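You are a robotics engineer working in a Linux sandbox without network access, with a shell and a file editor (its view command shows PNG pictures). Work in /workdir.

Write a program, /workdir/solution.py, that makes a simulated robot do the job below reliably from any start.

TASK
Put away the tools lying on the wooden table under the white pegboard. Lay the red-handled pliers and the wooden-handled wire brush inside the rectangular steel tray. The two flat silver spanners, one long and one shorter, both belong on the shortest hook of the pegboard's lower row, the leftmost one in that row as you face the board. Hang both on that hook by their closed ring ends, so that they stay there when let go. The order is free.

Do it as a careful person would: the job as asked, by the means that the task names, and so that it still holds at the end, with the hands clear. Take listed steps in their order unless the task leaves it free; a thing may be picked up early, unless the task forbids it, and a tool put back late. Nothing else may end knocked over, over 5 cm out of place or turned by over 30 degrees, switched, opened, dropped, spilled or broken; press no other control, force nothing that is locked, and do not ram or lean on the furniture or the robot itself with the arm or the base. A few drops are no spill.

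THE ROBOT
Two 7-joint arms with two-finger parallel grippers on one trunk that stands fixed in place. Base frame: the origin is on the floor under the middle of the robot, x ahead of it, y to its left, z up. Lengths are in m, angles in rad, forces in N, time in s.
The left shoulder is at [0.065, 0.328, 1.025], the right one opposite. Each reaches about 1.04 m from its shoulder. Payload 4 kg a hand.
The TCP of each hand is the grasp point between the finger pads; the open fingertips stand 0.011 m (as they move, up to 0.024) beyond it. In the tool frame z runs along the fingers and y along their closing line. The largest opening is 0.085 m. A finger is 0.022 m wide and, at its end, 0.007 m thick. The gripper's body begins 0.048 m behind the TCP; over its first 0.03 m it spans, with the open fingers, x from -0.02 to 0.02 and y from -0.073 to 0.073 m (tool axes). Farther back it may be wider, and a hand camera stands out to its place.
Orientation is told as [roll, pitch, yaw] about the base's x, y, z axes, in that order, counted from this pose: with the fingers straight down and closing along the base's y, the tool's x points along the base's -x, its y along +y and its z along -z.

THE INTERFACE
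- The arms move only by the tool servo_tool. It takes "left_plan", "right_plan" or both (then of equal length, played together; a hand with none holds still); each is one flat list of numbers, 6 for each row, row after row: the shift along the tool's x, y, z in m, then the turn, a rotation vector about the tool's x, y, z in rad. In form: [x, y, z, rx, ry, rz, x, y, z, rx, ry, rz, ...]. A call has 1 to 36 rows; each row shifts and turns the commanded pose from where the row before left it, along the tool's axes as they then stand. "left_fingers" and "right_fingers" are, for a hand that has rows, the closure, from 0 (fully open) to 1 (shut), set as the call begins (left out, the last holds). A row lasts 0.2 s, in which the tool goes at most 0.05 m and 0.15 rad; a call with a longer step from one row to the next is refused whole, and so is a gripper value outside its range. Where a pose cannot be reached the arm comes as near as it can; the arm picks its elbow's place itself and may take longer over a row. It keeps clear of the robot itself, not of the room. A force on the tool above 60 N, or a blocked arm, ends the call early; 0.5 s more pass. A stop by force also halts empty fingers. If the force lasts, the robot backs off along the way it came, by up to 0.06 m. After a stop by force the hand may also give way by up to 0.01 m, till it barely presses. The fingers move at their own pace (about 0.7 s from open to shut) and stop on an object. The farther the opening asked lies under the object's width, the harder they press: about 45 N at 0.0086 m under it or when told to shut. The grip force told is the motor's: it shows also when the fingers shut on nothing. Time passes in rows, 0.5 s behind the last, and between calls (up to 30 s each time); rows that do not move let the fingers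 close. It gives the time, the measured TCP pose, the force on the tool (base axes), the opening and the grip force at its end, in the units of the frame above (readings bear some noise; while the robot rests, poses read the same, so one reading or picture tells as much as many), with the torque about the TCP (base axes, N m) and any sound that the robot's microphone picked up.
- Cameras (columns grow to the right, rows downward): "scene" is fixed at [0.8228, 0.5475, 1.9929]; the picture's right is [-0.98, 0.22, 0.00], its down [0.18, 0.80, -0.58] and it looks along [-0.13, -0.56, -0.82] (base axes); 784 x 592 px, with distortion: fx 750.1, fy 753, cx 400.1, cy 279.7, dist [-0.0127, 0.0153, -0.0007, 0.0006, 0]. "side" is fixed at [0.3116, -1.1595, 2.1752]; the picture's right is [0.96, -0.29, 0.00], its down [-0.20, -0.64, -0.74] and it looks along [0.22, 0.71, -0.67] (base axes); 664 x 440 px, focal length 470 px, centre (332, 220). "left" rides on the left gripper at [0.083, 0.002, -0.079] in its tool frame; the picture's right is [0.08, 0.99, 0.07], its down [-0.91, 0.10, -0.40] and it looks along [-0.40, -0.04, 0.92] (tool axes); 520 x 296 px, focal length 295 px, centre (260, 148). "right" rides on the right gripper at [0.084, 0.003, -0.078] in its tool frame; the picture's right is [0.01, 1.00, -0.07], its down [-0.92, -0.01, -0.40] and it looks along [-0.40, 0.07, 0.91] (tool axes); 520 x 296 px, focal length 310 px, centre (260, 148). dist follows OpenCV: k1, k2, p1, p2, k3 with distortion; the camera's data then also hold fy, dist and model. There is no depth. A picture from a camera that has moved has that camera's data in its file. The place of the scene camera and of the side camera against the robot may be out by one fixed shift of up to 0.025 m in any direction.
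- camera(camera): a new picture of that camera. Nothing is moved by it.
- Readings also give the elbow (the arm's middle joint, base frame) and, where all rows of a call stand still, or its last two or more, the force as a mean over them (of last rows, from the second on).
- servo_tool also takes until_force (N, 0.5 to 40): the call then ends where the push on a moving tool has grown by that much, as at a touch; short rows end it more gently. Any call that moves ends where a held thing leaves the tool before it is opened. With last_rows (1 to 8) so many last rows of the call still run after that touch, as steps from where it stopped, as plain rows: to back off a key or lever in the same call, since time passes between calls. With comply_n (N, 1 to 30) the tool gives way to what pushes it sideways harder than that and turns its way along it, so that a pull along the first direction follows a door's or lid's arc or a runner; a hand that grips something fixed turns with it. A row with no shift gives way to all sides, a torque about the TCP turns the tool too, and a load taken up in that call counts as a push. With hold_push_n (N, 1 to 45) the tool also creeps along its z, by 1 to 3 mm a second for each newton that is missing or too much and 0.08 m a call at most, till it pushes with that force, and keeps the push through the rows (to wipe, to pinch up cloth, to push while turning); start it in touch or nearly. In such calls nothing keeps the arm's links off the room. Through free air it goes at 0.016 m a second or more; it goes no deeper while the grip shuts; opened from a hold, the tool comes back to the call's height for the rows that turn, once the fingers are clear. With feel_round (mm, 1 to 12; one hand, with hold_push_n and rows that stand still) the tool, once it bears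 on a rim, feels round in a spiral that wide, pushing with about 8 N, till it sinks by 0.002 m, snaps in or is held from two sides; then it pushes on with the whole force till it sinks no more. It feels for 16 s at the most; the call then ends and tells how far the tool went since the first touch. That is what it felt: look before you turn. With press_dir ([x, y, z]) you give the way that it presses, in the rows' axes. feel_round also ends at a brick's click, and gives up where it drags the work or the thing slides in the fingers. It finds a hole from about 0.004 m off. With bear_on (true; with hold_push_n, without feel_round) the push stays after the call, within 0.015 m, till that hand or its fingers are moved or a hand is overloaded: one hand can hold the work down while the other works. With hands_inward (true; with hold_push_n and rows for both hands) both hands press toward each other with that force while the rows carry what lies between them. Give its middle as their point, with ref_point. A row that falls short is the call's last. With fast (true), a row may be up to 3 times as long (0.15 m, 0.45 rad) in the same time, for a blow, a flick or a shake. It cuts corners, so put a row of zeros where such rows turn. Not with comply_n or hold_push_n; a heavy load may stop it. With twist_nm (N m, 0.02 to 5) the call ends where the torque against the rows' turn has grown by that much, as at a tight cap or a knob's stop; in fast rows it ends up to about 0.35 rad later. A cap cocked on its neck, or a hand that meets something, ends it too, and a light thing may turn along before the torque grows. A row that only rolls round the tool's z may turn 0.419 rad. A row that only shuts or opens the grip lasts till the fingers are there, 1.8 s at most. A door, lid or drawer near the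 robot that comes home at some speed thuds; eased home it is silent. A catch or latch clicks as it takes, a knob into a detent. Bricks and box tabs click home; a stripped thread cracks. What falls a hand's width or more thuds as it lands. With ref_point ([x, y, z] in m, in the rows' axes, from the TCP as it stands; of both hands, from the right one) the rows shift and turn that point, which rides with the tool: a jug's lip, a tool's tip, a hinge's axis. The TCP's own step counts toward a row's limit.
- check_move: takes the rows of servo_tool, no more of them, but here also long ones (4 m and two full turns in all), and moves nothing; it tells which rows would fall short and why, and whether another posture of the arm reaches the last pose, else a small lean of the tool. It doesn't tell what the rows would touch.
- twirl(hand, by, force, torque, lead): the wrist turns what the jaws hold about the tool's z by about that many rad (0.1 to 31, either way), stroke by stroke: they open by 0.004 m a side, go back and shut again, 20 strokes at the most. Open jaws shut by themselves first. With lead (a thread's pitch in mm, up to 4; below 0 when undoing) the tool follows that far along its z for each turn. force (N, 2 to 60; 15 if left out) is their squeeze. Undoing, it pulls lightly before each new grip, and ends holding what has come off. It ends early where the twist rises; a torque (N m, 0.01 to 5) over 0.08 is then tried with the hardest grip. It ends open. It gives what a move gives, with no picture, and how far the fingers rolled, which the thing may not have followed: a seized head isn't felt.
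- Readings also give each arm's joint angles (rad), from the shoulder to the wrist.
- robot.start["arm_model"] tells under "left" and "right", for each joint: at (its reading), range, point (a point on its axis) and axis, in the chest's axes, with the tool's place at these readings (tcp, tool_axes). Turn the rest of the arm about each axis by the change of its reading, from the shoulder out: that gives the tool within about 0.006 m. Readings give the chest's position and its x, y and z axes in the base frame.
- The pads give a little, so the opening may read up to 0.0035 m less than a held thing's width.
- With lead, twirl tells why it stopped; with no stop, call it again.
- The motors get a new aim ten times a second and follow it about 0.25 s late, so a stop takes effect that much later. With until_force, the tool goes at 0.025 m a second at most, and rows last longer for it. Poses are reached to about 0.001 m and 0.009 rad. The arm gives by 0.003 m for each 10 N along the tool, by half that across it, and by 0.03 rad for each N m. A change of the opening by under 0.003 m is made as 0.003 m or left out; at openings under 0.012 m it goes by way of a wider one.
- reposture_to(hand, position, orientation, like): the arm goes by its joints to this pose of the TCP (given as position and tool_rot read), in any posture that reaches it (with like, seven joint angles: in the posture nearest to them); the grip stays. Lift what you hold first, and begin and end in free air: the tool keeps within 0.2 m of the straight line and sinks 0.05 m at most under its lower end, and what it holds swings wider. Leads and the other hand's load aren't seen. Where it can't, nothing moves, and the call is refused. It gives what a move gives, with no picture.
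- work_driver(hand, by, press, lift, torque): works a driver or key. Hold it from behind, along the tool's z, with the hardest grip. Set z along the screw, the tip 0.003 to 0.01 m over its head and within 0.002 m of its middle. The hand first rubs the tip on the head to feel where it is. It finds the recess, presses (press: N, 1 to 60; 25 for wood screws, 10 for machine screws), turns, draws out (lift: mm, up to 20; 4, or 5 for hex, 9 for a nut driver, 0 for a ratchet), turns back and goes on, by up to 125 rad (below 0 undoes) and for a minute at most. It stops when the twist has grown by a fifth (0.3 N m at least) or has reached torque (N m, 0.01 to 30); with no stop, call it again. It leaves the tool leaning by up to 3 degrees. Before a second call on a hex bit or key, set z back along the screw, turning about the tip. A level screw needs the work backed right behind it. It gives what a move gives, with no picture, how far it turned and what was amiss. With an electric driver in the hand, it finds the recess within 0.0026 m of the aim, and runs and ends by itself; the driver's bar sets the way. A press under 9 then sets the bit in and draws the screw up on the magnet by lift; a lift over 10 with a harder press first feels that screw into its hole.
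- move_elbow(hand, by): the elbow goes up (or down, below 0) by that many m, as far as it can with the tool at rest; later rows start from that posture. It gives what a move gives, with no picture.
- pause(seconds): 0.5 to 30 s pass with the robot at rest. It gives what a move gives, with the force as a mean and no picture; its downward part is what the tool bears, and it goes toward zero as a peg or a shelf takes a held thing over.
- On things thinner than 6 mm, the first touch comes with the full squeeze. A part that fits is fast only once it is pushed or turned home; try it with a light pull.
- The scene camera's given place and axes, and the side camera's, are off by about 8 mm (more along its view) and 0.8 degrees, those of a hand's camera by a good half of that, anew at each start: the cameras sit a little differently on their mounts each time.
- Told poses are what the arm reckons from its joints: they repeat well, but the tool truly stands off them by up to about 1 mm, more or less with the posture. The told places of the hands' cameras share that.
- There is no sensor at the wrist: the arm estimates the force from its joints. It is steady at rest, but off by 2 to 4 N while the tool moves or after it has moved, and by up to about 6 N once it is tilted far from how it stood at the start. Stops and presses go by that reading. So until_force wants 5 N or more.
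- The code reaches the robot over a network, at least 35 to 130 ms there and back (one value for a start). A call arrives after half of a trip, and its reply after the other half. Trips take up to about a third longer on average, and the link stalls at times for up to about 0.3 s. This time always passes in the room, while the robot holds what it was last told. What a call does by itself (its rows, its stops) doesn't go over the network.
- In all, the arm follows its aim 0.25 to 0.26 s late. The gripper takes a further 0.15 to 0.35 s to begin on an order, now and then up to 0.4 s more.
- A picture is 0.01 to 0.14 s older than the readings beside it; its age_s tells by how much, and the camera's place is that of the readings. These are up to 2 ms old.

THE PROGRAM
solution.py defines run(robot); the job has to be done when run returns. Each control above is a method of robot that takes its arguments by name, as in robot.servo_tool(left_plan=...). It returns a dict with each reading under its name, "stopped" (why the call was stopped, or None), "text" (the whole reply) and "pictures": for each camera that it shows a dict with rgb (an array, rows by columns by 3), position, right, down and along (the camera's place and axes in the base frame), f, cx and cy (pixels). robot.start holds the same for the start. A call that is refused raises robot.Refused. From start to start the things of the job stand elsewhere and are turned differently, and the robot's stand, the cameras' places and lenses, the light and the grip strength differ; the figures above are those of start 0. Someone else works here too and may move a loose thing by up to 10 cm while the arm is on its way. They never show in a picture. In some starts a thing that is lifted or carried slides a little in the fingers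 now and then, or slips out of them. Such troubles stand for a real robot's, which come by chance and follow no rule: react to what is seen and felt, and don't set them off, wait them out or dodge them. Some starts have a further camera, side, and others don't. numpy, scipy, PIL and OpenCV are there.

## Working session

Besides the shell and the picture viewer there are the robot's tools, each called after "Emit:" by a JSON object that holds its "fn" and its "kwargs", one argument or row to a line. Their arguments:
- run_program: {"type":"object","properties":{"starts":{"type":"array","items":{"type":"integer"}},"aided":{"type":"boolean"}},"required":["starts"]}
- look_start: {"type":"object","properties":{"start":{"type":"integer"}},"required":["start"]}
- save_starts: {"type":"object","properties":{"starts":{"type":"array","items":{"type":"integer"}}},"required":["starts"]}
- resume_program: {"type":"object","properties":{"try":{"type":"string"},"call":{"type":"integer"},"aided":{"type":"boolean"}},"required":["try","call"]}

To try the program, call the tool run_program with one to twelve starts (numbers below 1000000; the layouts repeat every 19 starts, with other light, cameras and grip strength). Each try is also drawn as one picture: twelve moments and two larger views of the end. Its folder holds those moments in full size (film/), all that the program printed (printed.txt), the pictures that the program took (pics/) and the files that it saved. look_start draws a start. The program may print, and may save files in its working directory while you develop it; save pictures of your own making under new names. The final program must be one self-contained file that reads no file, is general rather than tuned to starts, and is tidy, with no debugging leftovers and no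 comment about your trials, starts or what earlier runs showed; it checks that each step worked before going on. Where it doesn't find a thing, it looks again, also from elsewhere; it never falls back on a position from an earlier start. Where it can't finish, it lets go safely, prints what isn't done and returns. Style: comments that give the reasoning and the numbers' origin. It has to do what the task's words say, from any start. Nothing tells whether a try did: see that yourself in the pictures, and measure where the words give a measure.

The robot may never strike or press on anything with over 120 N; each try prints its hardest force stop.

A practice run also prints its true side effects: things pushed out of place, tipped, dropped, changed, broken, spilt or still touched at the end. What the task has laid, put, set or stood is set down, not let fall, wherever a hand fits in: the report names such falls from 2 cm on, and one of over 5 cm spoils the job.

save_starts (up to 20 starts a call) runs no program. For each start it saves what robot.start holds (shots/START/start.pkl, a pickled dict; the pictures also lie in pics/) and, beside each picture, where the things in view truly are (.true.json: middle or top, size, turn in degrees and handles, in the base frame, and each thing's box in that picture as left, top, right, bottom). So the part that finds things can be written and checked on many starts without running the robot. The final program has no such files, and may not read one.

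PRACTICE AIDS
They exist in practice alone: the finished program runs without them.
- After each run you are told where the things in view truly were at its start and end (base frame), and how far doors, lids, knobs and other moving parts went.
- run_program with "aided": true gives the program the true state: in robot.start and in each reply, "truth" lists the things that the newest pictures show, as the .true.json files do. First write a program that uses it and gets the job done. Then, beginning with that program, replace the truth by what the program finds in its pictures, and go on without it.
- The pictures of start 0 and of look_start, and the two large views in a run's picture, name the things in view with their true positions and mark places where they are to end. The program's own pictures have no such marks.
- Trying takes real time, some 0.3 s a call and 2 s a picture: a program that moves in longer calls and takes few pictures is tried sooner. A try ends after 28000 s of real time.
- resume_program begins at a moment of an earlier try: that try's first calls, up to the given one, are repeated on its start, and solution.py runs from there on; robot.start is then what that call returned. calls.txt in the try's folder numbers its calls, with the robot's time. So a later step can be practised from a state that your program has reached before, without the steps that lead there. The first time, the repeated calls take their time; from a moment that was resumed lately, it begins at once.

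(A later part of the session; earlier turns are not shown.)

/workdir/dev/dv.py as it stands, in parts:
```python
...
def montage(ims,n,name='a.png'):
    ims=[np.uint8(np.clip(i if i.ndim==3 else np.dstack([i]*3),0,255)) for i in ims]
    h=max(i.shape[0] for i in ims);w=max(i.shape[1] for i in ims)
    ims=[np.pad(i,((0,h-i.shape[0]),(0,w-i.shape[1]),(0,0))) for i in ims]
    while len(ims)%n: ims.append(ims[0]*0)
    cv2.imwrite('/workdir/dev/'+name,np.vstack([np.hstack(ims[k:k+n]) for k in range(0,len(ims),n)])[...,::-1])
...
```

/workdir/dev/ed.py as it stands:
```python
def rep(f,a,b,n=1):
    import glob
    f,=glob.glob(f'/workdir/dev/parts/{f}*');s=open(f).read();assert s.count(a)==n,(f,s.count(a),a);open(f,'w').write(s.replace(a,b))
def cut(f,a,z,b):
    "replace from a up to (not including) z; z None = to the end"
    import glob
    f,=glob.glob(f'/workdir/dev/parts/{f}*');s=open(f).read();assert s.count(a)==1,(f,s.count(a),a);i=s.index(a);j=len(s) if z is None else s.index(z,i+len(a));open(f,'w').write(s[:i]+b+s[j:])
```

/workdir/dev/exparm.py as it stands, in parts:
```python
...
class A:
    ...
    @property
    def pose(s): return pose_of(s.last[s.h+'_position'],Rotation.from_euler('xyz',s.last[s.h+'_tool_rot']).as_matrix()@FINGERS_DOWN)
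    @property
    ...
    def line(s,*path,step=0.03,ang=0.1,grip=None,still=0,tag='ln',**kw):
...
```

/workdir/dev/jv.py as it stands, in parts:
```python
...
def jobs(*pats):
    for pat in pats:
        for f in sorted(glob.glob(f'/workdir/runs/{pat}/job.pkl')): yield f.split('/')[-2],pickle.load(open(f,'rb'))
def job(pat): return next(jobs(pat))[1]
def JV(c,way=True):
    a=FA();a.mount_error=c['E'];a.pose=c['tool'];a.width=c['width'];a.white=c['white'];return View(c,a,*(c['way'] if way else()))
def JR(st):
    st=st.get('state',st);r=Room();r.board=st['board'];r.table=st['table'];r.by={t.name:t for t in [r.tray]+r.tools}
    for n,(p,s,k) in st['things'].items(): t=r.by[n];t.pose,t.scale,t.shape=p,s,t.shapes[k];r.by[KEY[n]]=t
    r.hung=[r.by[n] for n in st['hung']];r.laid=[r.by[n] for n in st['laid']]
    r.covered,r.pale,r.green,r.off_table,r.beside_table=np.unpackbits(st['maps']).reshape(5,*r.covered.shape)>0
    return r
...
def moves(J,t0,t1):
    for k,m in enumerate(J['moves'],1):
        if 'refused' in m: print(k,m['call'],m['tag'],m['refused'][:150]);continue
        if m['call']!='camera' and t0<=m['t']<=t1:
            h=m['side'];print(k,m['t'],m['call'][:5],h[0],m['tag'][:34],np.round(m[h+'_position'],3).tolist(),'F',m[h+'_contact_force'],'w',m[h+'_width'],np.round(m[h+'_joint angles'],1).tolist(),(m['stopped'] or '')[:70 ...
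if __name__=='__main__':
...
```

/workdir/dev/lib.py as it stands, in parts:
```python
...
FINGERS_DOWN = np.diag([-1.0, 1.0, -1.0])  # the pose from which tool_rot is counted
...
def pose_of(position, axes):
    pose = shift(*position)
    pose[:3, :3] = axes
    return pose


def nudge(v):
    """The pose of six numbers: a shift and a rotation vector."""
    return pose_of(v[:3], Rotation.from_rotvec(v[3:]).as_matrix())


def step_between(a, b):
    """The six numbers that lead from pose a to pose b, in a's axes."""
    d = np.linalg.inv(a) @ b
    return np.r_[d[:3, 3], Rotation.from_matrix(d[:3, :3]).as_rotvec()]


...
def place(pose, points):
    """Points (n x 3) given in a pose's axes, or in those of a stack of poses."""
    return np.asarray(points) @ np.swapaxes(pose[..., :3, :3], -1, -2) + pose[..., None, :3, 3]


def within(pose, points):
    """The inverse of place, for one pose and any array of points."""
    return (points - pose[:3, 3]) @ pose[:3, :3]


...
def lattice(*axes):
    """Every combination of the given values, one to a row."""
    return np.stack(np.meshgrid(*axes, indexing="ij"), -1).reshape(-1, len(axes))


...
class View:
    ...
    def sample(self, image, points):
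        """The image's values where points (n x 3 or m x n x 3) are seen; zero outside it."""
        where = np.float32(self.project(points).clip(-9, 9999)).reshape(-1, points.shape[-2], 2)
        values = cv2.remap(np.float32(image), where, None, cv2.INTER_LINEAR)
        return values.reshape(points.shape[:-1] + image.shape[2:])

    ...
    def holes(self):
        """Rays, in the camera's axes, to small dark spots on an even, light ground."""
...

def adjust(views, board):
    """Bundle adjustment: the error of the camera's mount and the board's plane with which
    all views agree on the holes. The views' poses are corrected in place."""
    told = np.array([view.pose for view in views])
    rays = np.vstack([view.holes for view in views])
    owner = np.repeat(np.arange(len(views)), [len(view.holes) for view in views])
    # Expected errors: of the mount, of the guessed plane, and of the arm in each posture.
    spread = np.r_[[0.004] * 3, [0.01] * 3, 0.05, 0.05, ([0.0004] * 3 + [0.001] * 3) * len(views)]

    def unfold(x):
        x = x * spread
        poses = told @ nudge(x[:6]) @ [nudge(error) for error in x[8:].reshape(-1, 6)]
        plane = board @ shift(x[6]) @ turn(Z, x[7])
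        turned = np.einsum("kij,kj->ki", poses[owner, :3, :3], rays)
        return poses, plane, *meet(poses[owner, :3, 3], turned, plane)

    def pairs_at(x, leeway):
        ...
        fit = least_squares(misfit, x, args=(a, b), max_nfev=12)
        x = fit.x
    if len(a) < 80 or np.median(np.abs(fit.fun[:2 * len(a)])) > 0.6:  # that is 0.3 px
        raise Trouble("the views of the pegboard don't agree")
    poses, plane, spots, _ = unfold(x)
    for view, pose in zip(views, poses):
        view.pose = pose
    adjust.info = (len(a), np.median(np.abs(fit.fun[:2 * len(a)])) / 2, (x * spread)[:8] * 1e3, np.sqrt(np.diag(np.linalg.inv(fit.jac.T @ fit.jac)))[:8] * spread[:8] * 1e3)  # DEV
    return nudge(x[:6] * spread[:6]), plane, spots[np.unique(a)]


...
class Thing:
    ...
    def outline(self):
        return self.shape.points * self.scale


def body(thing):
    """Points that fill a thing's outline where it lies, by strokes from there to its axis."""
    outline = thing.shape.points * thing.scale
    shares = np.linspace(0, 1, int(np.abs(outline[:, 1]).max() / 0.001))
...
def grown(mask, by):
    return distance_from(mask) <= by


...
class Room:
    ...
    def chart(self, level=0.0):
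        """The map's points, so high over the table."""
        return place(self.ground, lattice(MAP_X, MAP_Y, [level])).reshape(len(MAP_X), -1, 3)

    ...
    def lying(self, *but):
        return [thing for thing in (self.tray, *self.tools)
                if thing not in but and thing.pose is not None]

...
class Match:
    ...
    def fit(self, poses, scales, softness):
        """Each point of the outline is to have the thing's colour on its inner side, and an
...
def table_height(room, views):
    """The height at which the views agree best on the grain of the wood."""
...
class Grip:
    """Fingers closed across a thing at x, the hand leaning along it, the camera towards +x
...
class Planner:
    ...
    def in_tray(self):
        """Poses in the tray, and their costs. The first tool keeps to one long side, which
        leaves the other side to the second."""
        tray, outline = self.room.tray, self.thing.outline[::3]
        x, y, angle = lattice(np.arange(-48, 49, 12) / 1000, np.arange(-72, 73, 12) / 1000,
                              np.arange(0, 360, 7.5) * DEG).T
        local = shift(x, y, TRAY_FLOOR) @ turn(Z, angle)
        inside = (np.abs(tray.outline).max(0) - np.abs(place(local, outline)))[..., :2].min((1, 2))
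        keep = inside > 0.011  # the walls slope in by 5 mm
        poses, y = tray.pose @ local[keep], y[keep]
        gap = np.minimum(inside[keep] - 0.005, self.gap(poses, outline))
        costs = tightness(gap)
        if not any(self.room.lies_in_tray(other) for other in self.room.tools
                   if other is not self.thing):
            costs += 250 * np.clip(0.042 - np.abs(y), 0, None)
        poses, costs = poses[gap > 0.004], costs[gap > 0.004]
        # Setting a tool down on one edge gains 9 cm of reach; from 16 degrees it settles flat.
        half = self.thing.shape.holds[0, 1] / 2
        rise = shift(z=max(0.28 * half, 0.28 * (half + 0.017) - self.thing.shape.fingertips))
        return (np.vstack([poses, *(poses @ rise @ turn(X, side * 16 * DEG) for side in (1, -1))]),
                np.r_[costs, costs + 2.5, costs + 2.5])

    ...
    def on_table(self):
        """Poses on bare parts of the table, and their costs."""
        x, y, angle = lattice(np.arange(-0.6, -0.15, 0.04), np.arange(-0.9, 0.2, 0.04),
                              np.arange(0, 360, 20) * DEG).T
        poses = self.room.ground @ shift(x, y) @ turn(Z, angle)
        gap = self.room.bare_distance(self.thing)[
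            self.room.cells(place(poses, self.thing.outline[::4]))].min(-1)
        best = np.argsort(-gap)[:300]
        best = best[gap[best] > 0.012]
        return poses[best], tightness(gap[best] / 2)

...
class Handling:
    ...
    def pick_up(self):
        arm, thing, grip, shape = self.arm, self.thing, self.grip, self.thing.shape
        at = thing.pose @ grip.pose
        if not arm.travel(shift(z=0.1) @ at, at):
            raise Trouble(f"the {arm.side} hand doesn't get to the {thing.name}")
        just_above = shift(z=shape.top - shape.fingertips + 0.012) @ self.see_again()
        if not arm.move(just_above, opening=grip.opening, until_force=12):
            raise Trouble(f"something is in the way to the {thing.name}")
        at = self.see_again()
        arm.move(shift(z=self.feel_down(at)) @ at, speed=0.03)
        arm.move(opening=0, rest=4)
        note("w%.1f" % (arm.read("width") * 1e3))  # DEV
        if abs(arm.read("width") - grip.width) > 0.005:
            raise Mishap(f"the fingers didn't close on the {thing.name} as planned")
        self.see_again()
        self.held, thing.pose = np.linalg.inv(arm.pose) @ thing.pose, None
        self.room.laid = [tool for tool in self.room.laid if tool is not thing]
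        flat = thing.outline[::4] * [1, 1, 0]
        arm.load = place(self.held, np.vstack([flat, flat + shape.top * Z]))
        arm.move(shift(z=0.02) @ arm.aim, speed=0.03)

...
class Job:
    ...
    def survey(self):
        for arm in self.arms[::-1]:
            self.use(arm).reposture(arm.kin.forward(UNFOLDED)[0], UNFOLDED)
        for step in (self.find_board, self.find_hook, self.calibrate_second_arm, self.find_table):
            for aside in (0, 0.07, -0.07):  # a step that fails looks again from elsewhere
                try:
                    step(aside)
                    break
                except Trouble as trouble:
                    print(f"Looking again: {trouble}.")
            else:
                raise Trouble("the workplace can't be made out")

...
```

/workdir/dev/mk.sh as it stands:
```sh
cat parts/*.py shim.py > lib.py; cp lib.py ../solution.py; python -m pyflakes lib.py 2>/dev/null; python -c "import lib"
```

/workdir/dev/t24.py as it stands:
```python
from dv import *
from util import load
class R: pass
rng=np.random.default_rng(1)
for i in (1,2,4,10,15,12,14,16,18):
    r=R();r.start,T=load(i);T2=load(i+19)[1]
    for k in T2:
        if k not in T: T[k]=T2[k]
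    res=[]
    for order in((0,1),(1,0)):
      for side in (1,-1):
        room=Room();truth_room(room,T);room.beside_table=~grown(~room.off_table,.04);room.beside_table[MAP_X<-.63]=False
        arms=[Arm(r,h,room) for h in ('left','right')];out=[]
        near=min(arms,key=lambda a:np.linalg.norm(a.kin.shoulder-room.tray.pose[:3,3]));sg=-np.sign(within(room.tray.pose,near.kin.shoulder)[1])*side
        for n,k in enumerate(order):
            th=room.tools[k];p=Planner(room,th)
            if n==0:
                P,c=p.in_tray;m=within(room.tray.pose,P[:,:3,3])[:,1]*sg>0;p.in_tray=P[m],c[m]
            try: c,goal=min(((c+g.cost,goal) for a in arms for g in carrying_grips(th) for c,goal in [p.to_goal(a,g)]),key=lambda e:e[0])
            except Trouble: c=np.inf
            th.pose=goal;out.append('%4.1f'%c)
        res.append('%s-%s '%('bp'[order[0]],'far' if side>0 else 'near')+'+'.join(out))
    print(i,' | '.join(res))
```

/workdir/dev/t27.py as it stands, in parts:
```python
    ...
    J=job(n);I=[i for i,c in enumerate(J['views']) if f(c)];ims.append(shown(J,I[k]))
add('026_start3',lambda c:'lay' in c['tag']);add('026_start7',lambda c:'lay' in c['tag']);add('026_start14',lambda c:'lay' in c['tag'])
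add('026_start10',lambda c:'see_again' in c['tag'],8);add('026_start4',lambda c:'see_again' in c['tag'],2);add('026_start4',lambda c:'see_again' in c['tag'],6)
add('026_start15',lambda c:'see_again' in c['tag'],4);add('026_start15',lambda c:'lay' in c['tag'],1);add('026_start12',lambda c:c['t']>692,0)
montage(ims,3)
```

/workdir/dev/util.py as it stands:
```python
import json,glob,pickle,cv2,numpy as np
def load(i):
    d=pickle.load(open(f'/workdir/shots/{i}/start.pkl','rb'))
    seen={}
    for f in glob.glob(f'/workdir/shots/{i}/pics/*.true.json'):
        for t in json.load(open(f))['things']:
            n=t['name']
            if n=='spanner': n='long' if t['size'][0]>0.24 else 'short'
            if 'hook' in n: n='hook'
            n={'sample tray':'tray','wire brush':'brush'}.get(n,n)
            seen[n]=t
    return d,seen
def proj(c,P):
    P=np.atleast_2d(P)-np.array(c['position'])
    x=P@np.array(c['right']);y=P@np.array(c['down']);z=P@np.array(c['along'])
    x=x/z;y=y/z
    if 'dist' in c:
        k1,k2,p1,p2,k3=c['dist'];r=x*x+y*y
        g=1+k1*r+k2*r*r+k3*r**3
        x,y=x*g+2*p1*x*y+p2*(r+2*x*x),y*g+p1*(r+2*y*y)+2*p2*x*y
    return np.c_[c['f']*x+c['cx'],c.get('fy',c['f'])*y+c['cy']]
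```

View /workdir/dev/a.png

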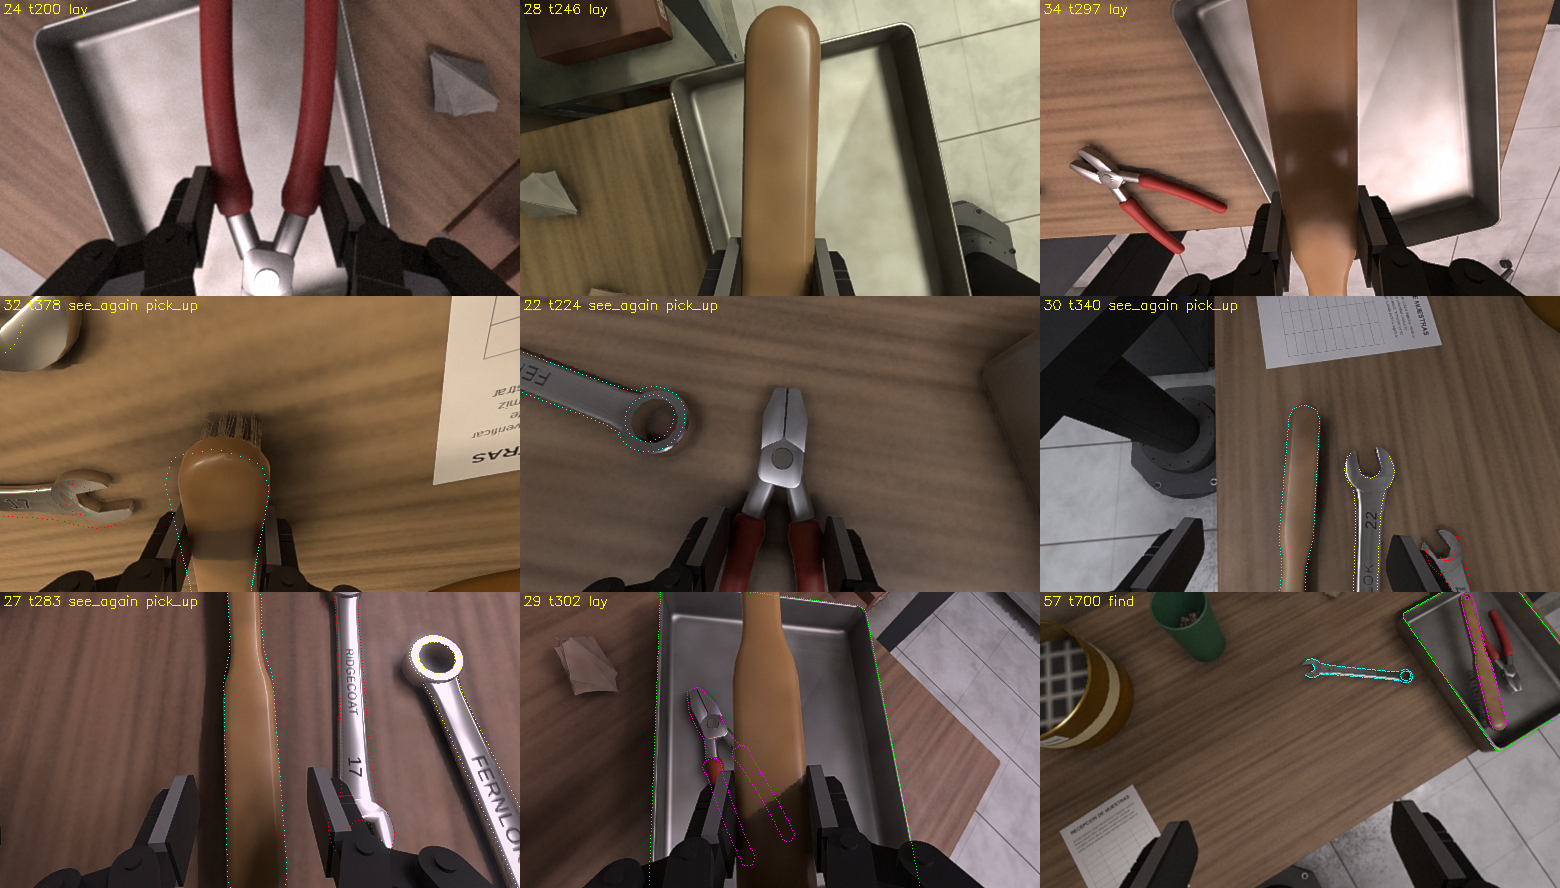

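```bash
cd /workdir/dev; cat > t28.py <<'E'
from jv import *
ims=[]
for n,t0 in(('026_start15',270),('026_start3',330),('026_start10',660)):
    J=job(n);Vs=J['views'];i=next(i for i,c in enumerate(Vs) if c['t']>t0 and 'lay' in c['tag']);c=Vs[i];room=JR(Vs[i+1]);r0=JR(c)
    m=[m for m in J['moves'] if 'lower' in m['tag'] and m['t']>c['t']][1];h=m['side'];T=pose_of(m[h+'_position'],Rotation.from_euler('xyz',m[h+'_tool_rot']).as_matrix()@FINGERS_DOWN)
    print(n,m['t'],m[h+'_contact_force'],m[h+'_torque'],[k[h+'_torque'] for k in J['moves'] if 'lower' in k['tag'] and k['t']>c['t']][0],m['stopped'],'axes z',T[2,:3])
    g=Grip(room.by['brush'],.025,.03,0,0,0);C=place(T@np.linalg.inv(g.pose),g.corners)
    im=np.zeros((480,560,3),np.uint8)
    def dots(P,col,r=1):
        for x,y,_ in within(r0.tray.pose,P): cv2.circle(im,(int(280+x*1.3e3),int(240-y*1.3e3)),r,col,-1)
    for t in r0.lying(): dots(place(t.pose,t.outline),(255,255,255))
    dots(place(T,c['way'][0]),(255,160,0))
    for p in C:
        z=(p[2]-room.table)*1e3
        if z<85: dots([p],(0,255,255),2);x,y,_=within(r0.tray.pose,p);cv2.putText(im,'%.0f'%z,(int(283+x*1.3e3),int(240-y*1.3e3)),0,.3,(255,255,0)) if z>48 else 0
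    ims.append(im)
montage(ims,3)
E
python t28.py; ls ../runs/026_start15/film
```

```text
026_start15 307.0 [-2.4, 2.9, -1.2] [-0.32, -0.29, -0.19] [-0.29, 0.2, -0.29] stopped in row 2 (left hand): the force on the tool changed by as much as was asked; the commanded pose now lies on the row's line, as far along as the tool got axes z [ 0.68  0.27 -0.68]
026_start3 439.4 [1.4, 1.8, -2.3] [-0.51, 0.41, -0.09] [-0.63, 0.42, 0.04] stopped in row 2 (right hand): the force on the tool changed by as much as was asked; the commanded pose now lies on the row's line, as far along as the tool got axes z [ 0.71  0.   -0.7 ]
026_start10 711.6 [1.2, -0.8, -0.8] [0.15, 0.19, 0.34] [0.24, 0.29, 0.2] stopped in row 2 (right hand): the force on the tool changed by as much as was asked; the commanded pose now lies on the row's line, as far along as the tool got axes z [ 0.55 -0.01 -0.83]
00_0s.png
01_49s.png
02_88s.png
03_153s.png
04_266s.png
05_418s.png
06_581s.png
07_811s.png
08_1002s.png
09_1238s.png
10_1447s.png
11_1781s.png
```

View /workdir/dev/a.png

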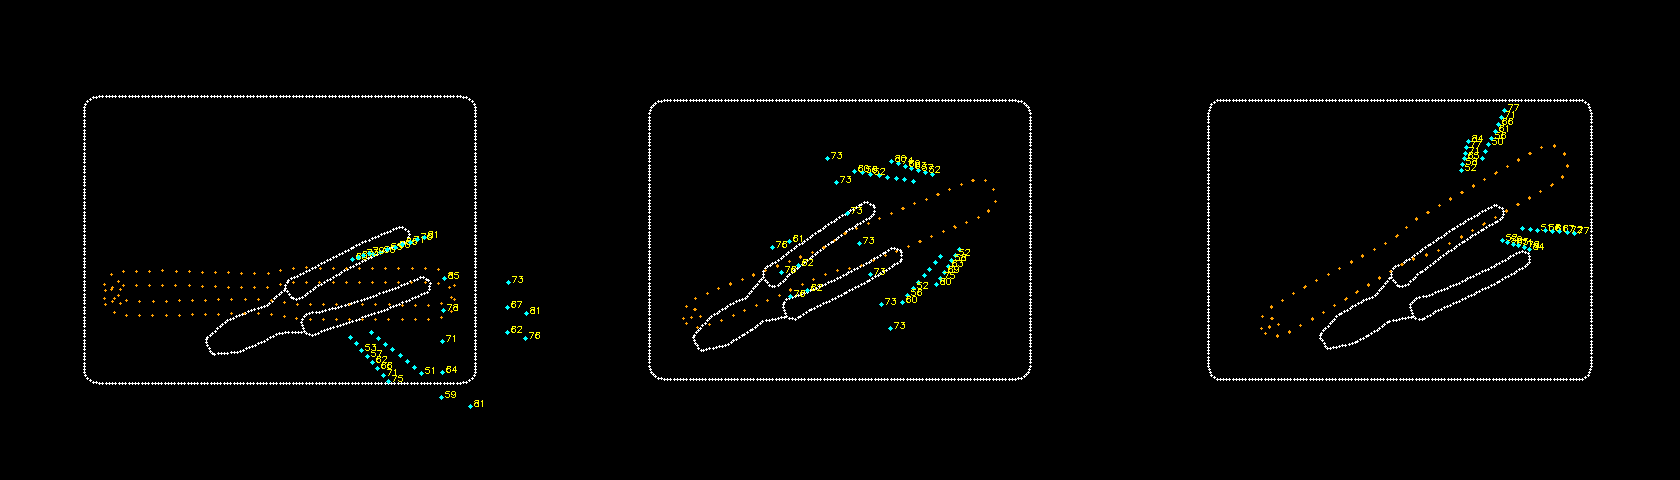

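```bash
cd /workdir/dev; cat > p5.py <<'E'
from ed import *
rep('50','''        return self.shape.points * self.scale
''','''        return self.shape.points * self.scale

    @property
    def footprint(self):
        return self.outline[::3] * [1, 1, 0]
''')
rep('70','tray, outline = self.room.tray, self.thing.outline[::3]','tray, outline = self.room.tray, self.thing.footprint')
rep('70','self.thing.outline[::4]','self.thing.footprint')
rep('80','''        flat = thing.outline[::4] * [1, 1, 0]
        arm.load = place(self.held, np.vstack([flat, flat + shape.top * Z]))''','''        arm.load = place(self.held, np.vstack([thing.footprint, thing.footprint + shape.top * Z]))''')
E
python p5.py; sh mk.sh; python t24.py
cat > t29.py <<'E'
from jv import *
TB={1:.7655,3:.7545,4:.7585,7:.768,9:.7675,10:.7625,11:.7655,12:.769,13:.7595,14:.7515,15:.7675,16:.763}
for n,J in jobs('026_*'):
    cs=[c for c in J['views'] if 'find_table' in c['tag']];room=JR(cs[0]);vs=[JV(c) for c in cs];tb=TB[int(n.split('start')[1])];o=[]
    for h in('','l','r'):
        w=[v for v,c in zip(vs,cs) if c['cam'].startswith(h)]
        o.append('%s%d %5.1f'%(h,len(w),(table_height(room,w)-tb)*1e3) if len(w)>1 else '   -    ')
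    E={c['cam']:step_between(np.eye(4),c['E'])*1e3 for c in J['views']}
    print(n,*o,'hook %.1f'%((room.board[2,3]-tb)*1e3),*[np.round(e,1) for e in E.values()],[round(-within(room.board,np.array(c['position']))[0],2).item() for c in J['views'] if 'second' in c['tag']][:1])
E
python t29.py
```

```text
1 b-far  6.3+ 5.3 | b-near  6.8+ inf | p-far  9.9+ 7.4 | p-near  6.9+18.8
2 b-far  5.8+ 4.3 | b-near  6.3+ inf | p-far  6.6+ 5.3 | p-near  7.2+ 8.5
4 b-far  2.5+ 1.9 | b-near  3.3+ 2.6 | p-far  2.4+ 1.1 | p-near  1.9+ 1.6
10 b-far  3.3+ 2.2 | b-near  5.6+ 4.0 | p-far  4.0+ 2.5 | p-near  3.4+ 3.6
15 b-far  2.6+ 2.2 | b-near  2.9+ 2.2 | p-far  2.2+ 4.0 | p-near  2.1+ 3.5
12 b-far  2.5+ 1.7 | b-near  2.4+ 2.0 | p-far  1.3+ 1.6 | p-near  1.3+ 3.1
14 b-far  2.1+ 1.4 | b-near  2.2+ 0.5 | p-far  0.6+ 0.8 | p-near  0.6+ 0.7
16 b-far  2.2+ 0.9 | b-near  2.9+ 1.6 | p-far  1.4+ 1.6 | p-near  1.6+ 2.4
18 b-far  2.1+ 0.4 | b-near  2.1+ 0.4 | p-far  0.5+ 0.7 | p-near  0.5+ 0.6
026_start1 5  -4.0 l3  -1.0 r2   3.0 hook 657.5 [ -2.7   0.3  -9.2 -11.9   6.8   1.8] [-1.2 -0.7  0.1  4.7 -5.9  3.9] [0.38]
026_start10 5  -3.5 l3   0.5 r2   4.5 hook 656.7 [ 2.6  0.4  6.4 -6.5 -2.1  0.4] [ 3.3  2.7 -0.  -0.8  0.3  3.2] [0.38]
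026_start11 5  -0.5    -     r5  -0.5 hook 658.8 [0. 0. 0. 0. 0. 0.] [-2.9  7.4 -7.  -1.2  4.6 -7.8] [0.44]
026_start12 5   0.5 l3  -2.0 r2   1.5 hook 657.6 [ 1.5 -0.2  7.3 -0.2  1.1 -1.5] [-0.1  3.8  0.  -4.7 -4.8 -5.5] [0.38]
026_start13 5  -0.5 l2   0.0 r3  -0.5 hook 657.7 [ 1.9 -1.6  2.3 -6.6  4.7  6.4] [ 1.2 -1.3 -0.  -2.4 -3.9  8.5] [0.39]
026_start14 5   5.5    -     r4   5.5 hook 657.9 [ 0.6  1.2 -3.5  1.2 -2.4 -1.9] [ 0.4  1.5 -0.  -3.3  2.5  5.1] [0.38]
026_start15 5   1.0 l3  -1.0 r2   2.0 hook 658.0 [ 1.9 -0.8  8.9  4.4  3.8  5.3] [-0.7  2.2 -0.2 -0.8 -0.   1.4] [0.38]
026_start16 5  -7.0 l3  -0.5 r2  23.5 hook 657.4 [4.5 2.5 6.2 7.3 3.8 3.9] [-2.5  4.3  0.2  6.4  4.7  2.5] [0.38]
026_start3 5  -1.5 l2   2.5 r3 -18.5 hook 656.0 [ 0.4  4.1 -2.6 -1.  -7.4 -3. ] [-0.7  5.6  0.2 -3.4  0.6  0.7] [0.38]
026_start4 5  -0.5 l3  -1.5 r2  -2.0 hook 657.4 [-1.3  3.6 -0.6  1.7  3.8 -8. ] [ 3.2  1.9  0.   1.9  6.2 -4.5] [0.38]
026_start7 5   4.0    -     r4   5.0 hook 657.0 [  1.7   2.2  -0.4 -10.7   1.4  -6.8] [-0.2 -4.7  0.1 -0.2 -2.3  1.6] [0.38]
026_start9 5  -6.5 l3  -3.5 r2  -8.5 hook 657.7 [ 1.9  1.8 14.6 -2.6  9.  -2.8] [ 2.8  0.2  0.  -0.1 -0.5  6.1] [0.39]
```

```bash
cd /workdir/dev; python jv.py 026_start4 214 226 m | cut -c1-190;  python jv.py 026_start4 243 252 m | cut -c1-190
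cat > p6.py <<'E'
from ed import *
rep('40','def adjust(views, board):','def adjust(views, board, doubt):')
rep('40','''all views agree on the holes. The views' poses are corrected in place."""''','''all views agree on the holes. `doubt` is how far off the given plane may be, in m and in
    rad. The views' poses are corrected in place."""''')
rep('40','0.05, 0.05, (','doubt, doubt, (')
E
python p6.py; sh mk.sh
cat > t30.py <<'E'
from jv import *
TB={1:.7655,3:.7545,4:.7585,7:.768,9:.7675,10:.7625,11:.7655,12:.769,13:.7595,14:.7515,15:.7675,16:.763}
for n,J in jobs('026_*'):
    cs=[c for c in J['views'] if 'find_table' in c['tag']];room=JR(cs[0]);tb=TB[int(n.split('start')[1])];o=[]
    bs=[c for c in J['views'] if 'second' in c['tag']];E,P,_=adjust([JV(c) for c in bs],room.board,0.0005)
    vs=[JV(dict(c,E=E) if c['cam']==bs[0]['cam'] else c) for c in cs]
    for h in('','l','r'):
        w=[v for v,c in zip(vs,cs) if c['cam'].startswith(h)]
        o.append('%s%d %5.1f'%(h,len(w),(table_height(room,w)-tb)*1e3) if len(w)>1 else '   -    ')
    print(n,*o,adjust.info[2].round(1),adjust.info[3].round(1))
E
python t30.py
```

```text
93 217.5 servo r move pick_up [0.664, -0.167, 0.811] F [-1.4, -1.8, 0.7] w 0.0672 [-0.2, 0.9, -0.5, 1.7, 0.0, 0.2, 0.7]  
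95 219.3 servo r move feel_down pick_up [0.665, -0.166, 0.789] F [-3.6, -0.5, 1.9] w 0.0672 [-0.2, 0.9, -0.5, 1.7, 0.0, 0.2, 0.7]  
96 220.9 servo r move feel_down pick_up [0.665, -0.167, 0.785] F [-0.8, -1.9, -0.5] w 0.0672 [-0.2, 0.9, -0.5, 1.7, 0.0, 0.2, 0.7] stopped in row 5 (right hand): the force on the tool change
97 221.7 servo r move pick_up [0.664, -0.166, 0.788] F [0.7, -1.8, -0.3] w 0.0672 [-0.2, 0.9, -0.5, 1.7, 0.0, 0.2, 0.7]  
98 223.6 servo r move pick_up [0.665, -0.166, 0.788] F [-0.1, -1.7, -0.3] w 0.0483 [-0.2, 0.9, -0.5, 1.7, 0.0, 0.2, 0.7]  
100 225.3 servo r move pick_up [0.665, -0.167, 0.808] F [0.3, -1.3, -1.4] w 0.0483 [-0.2, 0.9, -0.5, 1.7, 0.0, 0.2, 0.7]  
112 243.6 servo r move [0.87, -0.397, 0.934] F [-0.4, -2.4, 1.0] w 0.0851 [-0.2, 1.1, -0.0, 0.6, -0.4, 1.1, 0.9]  
113 246.3 servo r move swing travel look_closely [0.796, -0.318, 0.982] F [-0.1, -1.6, 0.4] w 0.0851 [0.1, 0.8, 0.3, 0.8, -0.2, 1.1, 0.1]  
114 248.8 servo r move swing travel look_closely [0.731, -0.28, 1.061] F [-1.8, -1.2, -0.8] w 0.0851 [0.5, 0.7, 0.6, 1.1, -0.0, 1.1, -0.7]  
115 251.1 repos r reposture swing travel look_closel [0.73, -0.28, 1.06] F [-1.2, -2.3, -0.4] w 0.0851 [0.2, 0.6, -0.0, 1.1, 0.4, 1.1, -0.9]  
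026_start1 5  -4.5 l3  -1.0 r2   2.5 [-1.5 -0.7  0.1  4.7 -4.8  3.5 -0.   0.2] [0.6 0.5 4.  0.9 1.1 2.1 0.5 0.5]
026_start10 5  -2.5 l3   0.5 r2   5.0 [ 3.2  2.6 -0.1 -0.8  0.1  3.4 -0.1 -0.1] [0.6 0.5 4.  0.9 1.1 2.  0.5 0.5]
026_start11 5  -0.5    -     r5  -0.5 [ 1.9 -0.5 -1.7 -0.6  3.9  4.9 -0.1  0.2] [0.6 0.6 2.4 1.  1.  2.  0.5 0.5]
026_start12 5   0.0 l3  -2.0 r2   1.5 [-0.   3.9  0.  -4.7 -4.8 -5.6  0.   0. ] [0.6 0.5 4.  0.9 1.1 2.1 0.5 0.5]
026_start13 5   0.0 l2   0.0 r3   0.0 [ 1.2 -1.7  0.1 -2.5 -4.5  9.  -0.2 -0.3] [0.6 0.5 4.  0.9 1.1 2.1 0.5 0.5]
026_start14 5   6.0    -     r4   5.5 [ 0.4  1.4  0.  -3.4  2.   5.4 -0.1 -0.2] [0.6 0.5 4.  0.9 1.1 1.9 0.5 0.5]
026_start15 5   1.0 l3  -1.0 r2   2.0 [-0.6  2.3 -0.6 -0.8 -0.   1.3  0.1  0. ] [0.6 0.5 2.9 0.9 1.1 1.9 0.5 0.5]
026_start16 5  -7.0 l3  -0.5 r2  22.0 [-2.8  4.   0.2  6.3  5.1  2.6 -0.2  0. ] [0.6 0.5 4.  0.9 1.1 2.  0.5 0.5]
026_start3 5  -2.0 l2   2.5 r3 -19.0 [-1.4  5.3  0.3 -3.4  1.8  0.4 -0.3  0.1] [0.6 0.5 4.  0.9 1.1 2.2 0.5 0.5]
026_start4 5  -0.5 l3  -1.5 r2  -2.0 [ 3.1  1.8  0.   1.9  6.4 -4.5 -0.1  0. ] [0.6 0.5 4.  0.8 1.  1.9 0.5 0.5]
026_start7 5   4.0    -     r4   4.5 [-0.3 -4.9  0.1 -0.3 -2.2  1.7 -0.1 -0. ] [0.6 0.5 4.  0.8 1.  2.  0.5 0.5]
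026_start9 5  -6.5 l3  -3.5 r2  -5.0 [ 2.8  0.2  0.  -0.1 -0.3  6.   0.   0. ] [0.6 0.5 4.  0.9 1.1 1.9 0.5 0.5]
```

```bash
cd /workdir/dev; cat > t31.py <<'E'
from jv import *
ims=[]
for n,J in jobs('026_*'):
    o=[n[4:]]
    for h in('left','right'):
        cs=[c for c in J['views'] if 'find_table' in c['tag'] and c['cam']==h]
        if not cs: continue
        r=JR(J['end']);P=r.chart()[~grown(r.covered|r.off_table,.02)][::30];W=[]
        for c in cs: v=JV(c);W.append(v.sample(v.hue,P)[v.sample(v.clear,P)>.99])
        o+=[h[0],np.median(np.vstack(W),0),'w',c['white']]
    print(*o)
    if n[-2:] in('t3','16'):
        c=[c for c in J['views'] if 'find_table' in c['tag'] and c['cam']=='right'][0];v=JV(c);ims+=[v.rgb,v.colours*255]
    if n[-2:] in('t3','16'):
        i=[i for i,c in enumerate(J['views']) if 'see_again' in c['tag']][0];v=JV(J['views'][i]);t=JR(J['views'][i+1]).by['pliers']
        g=lattice(np.arange(37,-37,-.25),np.arange(-30,100,.25),[14])[:,[1,0,2]]/1e3*t.scale
        im=np.uint8(v.sample(v.rgb,place(t.pose,g).reshape(296,-1,3))).copy()
        for x in range(-20,100,10): cv2.line(im,((x+30)*4,130),((x+30)*4,138),(0,255,0));cv2.putText(im,str(x),((x+30)*4-8,125),0,.35,(0,255,0))
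        ims.append(im)
montage(ims,3)
E
python t31.py
```

```text
start1 l [0.16 0.18] w [-0.03  0.03] r [0.19 0.21] w [ 0.02 -0.01]
start10 l [0.17 0.22] w [0.01 0.13] r [0.17 0.23] w [0.1  0.17]
start11 r [0.16 0.23] w [0.08 0.06]
start12 l [0.19 0.19] w [0.05 0.03] r [0.21 0.16] w [0.04 0.02]
start13 l [0.15 0.16] w [ 0.1  -0.05] r [0.16 0.19] w [-0.02  0.04]
start14 l [0.18 0.2 ] w [0.  0.1] r [0.18 0.22] w [0.12 0.02]
start15 l [0.21 0.16] w [ 0.08 -0.04] r [0.21 0.19] w [ 0.05 -0.02]
start16 l [0.18 0.14] w [0.13 0.01] r [0.19 0.18] w [0.03 0.04]
start3 l [0.2  0.17] w [ 0.04 -0.04] r [0.16 0.13] w [0.1  0.01]
start4 l [0.18 0.21] w [-0.05 -0.01] r [0.18 0.22] w [ 0.02 -0.02]
start7 l [0.18 0.28] w [0.13 0.08] r [0.16 0.25] w [0.01 0.14]
start9 l [0.16 0.21] w [-0.02  0.12] r [0.15 0.2 ] w [ 0.03 -0.01]
```

View /workdir/dev/a.png

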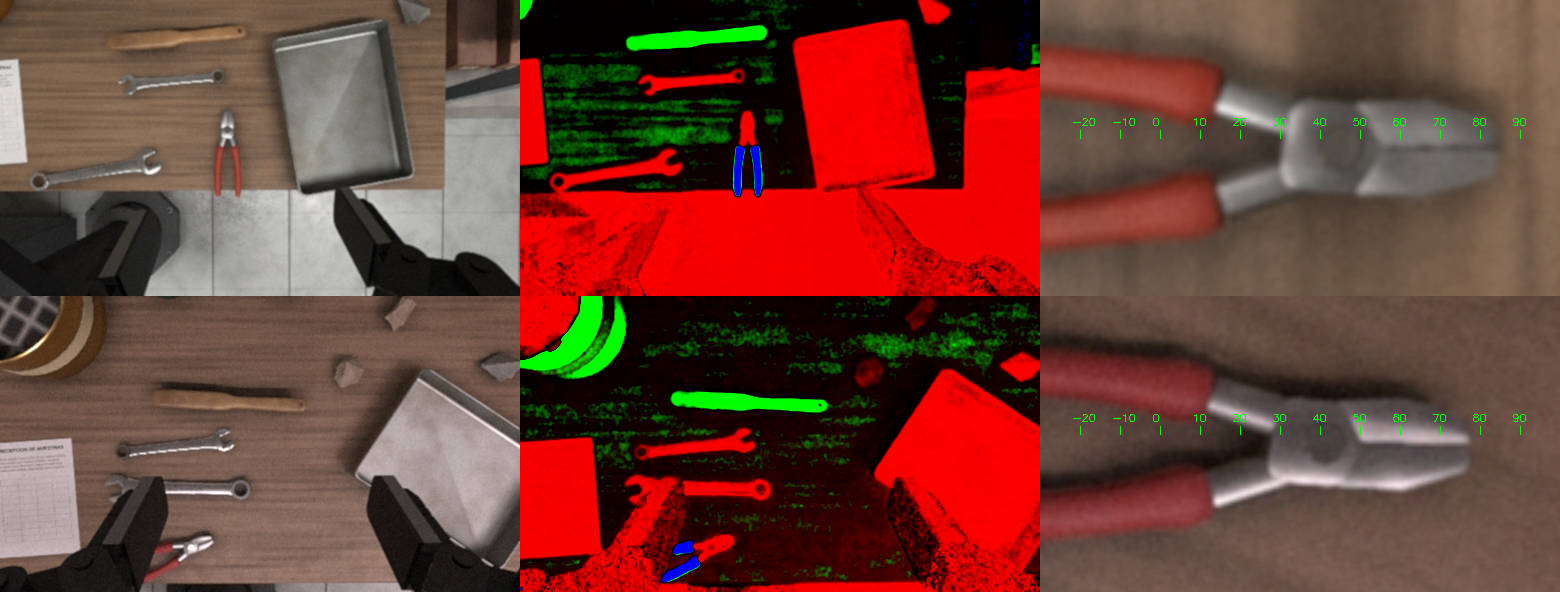

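```bash
cd /workdir/dev; cat > t32.py <<'E'
from jv import *
import inspect,lib
src=inspect.getsource(lib.adjust)
src=src.replace('* len(views)]\n','* len(views), .02, .02, .02, .02]\n').replace('x[8:].reshape','x[8:-4].reshape').replace('poses[owner, :3, :3], rays)','poses[owner, :3, :3], np.c_[rays[:,:2]*(1+x[-4]+x[-3]*(rays[:,:2]**2).sum(1,keepdims=True))+x[-2:],rays[:,2]])')
src=src.replace('    return nudge(x[:6] * spread','    adjust.more=((x*spread)[-4:]*1e3,(np.sqrt(np.diag(np.linalg.inv(fit.jac.T @ fit.jac)))*spread)[-4:]*1e3)\n    return nudge(x[:6] * spread')
exec(src)
for n,J in jobs('026_*t1','026_*t9','026_*t3','026_*t15'):
    bs=[c for c in J['views'] if 'find_hook' in c['tag']][-8:];adjust([JV(dict(c,E=np.eye(4))) for c in bs],J['end']['board'],.05)
    print(n,adjust.info[2].round(1),adjust.info[3][:6].round(1),*adjust.more)
E
python t32.py
```

```text
026_start1 [ -3.1   0.1  -9.1 -10.4   5.5   1.7   0.5  -0.5] [0.4 0.5 0.7 1.2 1.4 1.3] [1.6  0.29 2.09 1.95] [2.05 1.43 1.54 1.28]
026_start9 [ 1.3  1.3 14.2 -1.1  8.3 -2.7 -0.  -0.8] [0.5 0.4 0.6 1.  1.  1.3] [-1.23 -0.05  2.11  2.29] [1.55 0.93 1.22 1.13]
026_start3 [ 0.1  3.7 -2.7  0.5 -8.  -2.7  0.1 -0.4] [0.5 0.5 0.7 1.2 1.2 1.4] [ 0.07 -0.69  1.25  2.46] [1.94 1.39 1.55 1.32]
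026_start15 [ 1.4 -1.   8.8  5.3  2.8  5.2  0.2 -1. ] [0.4 0.5 0.7 1.1 1.2 1.4] [0.44 0.25 2.28 1.37] [1.94 1.19 1.35 1.21]
```

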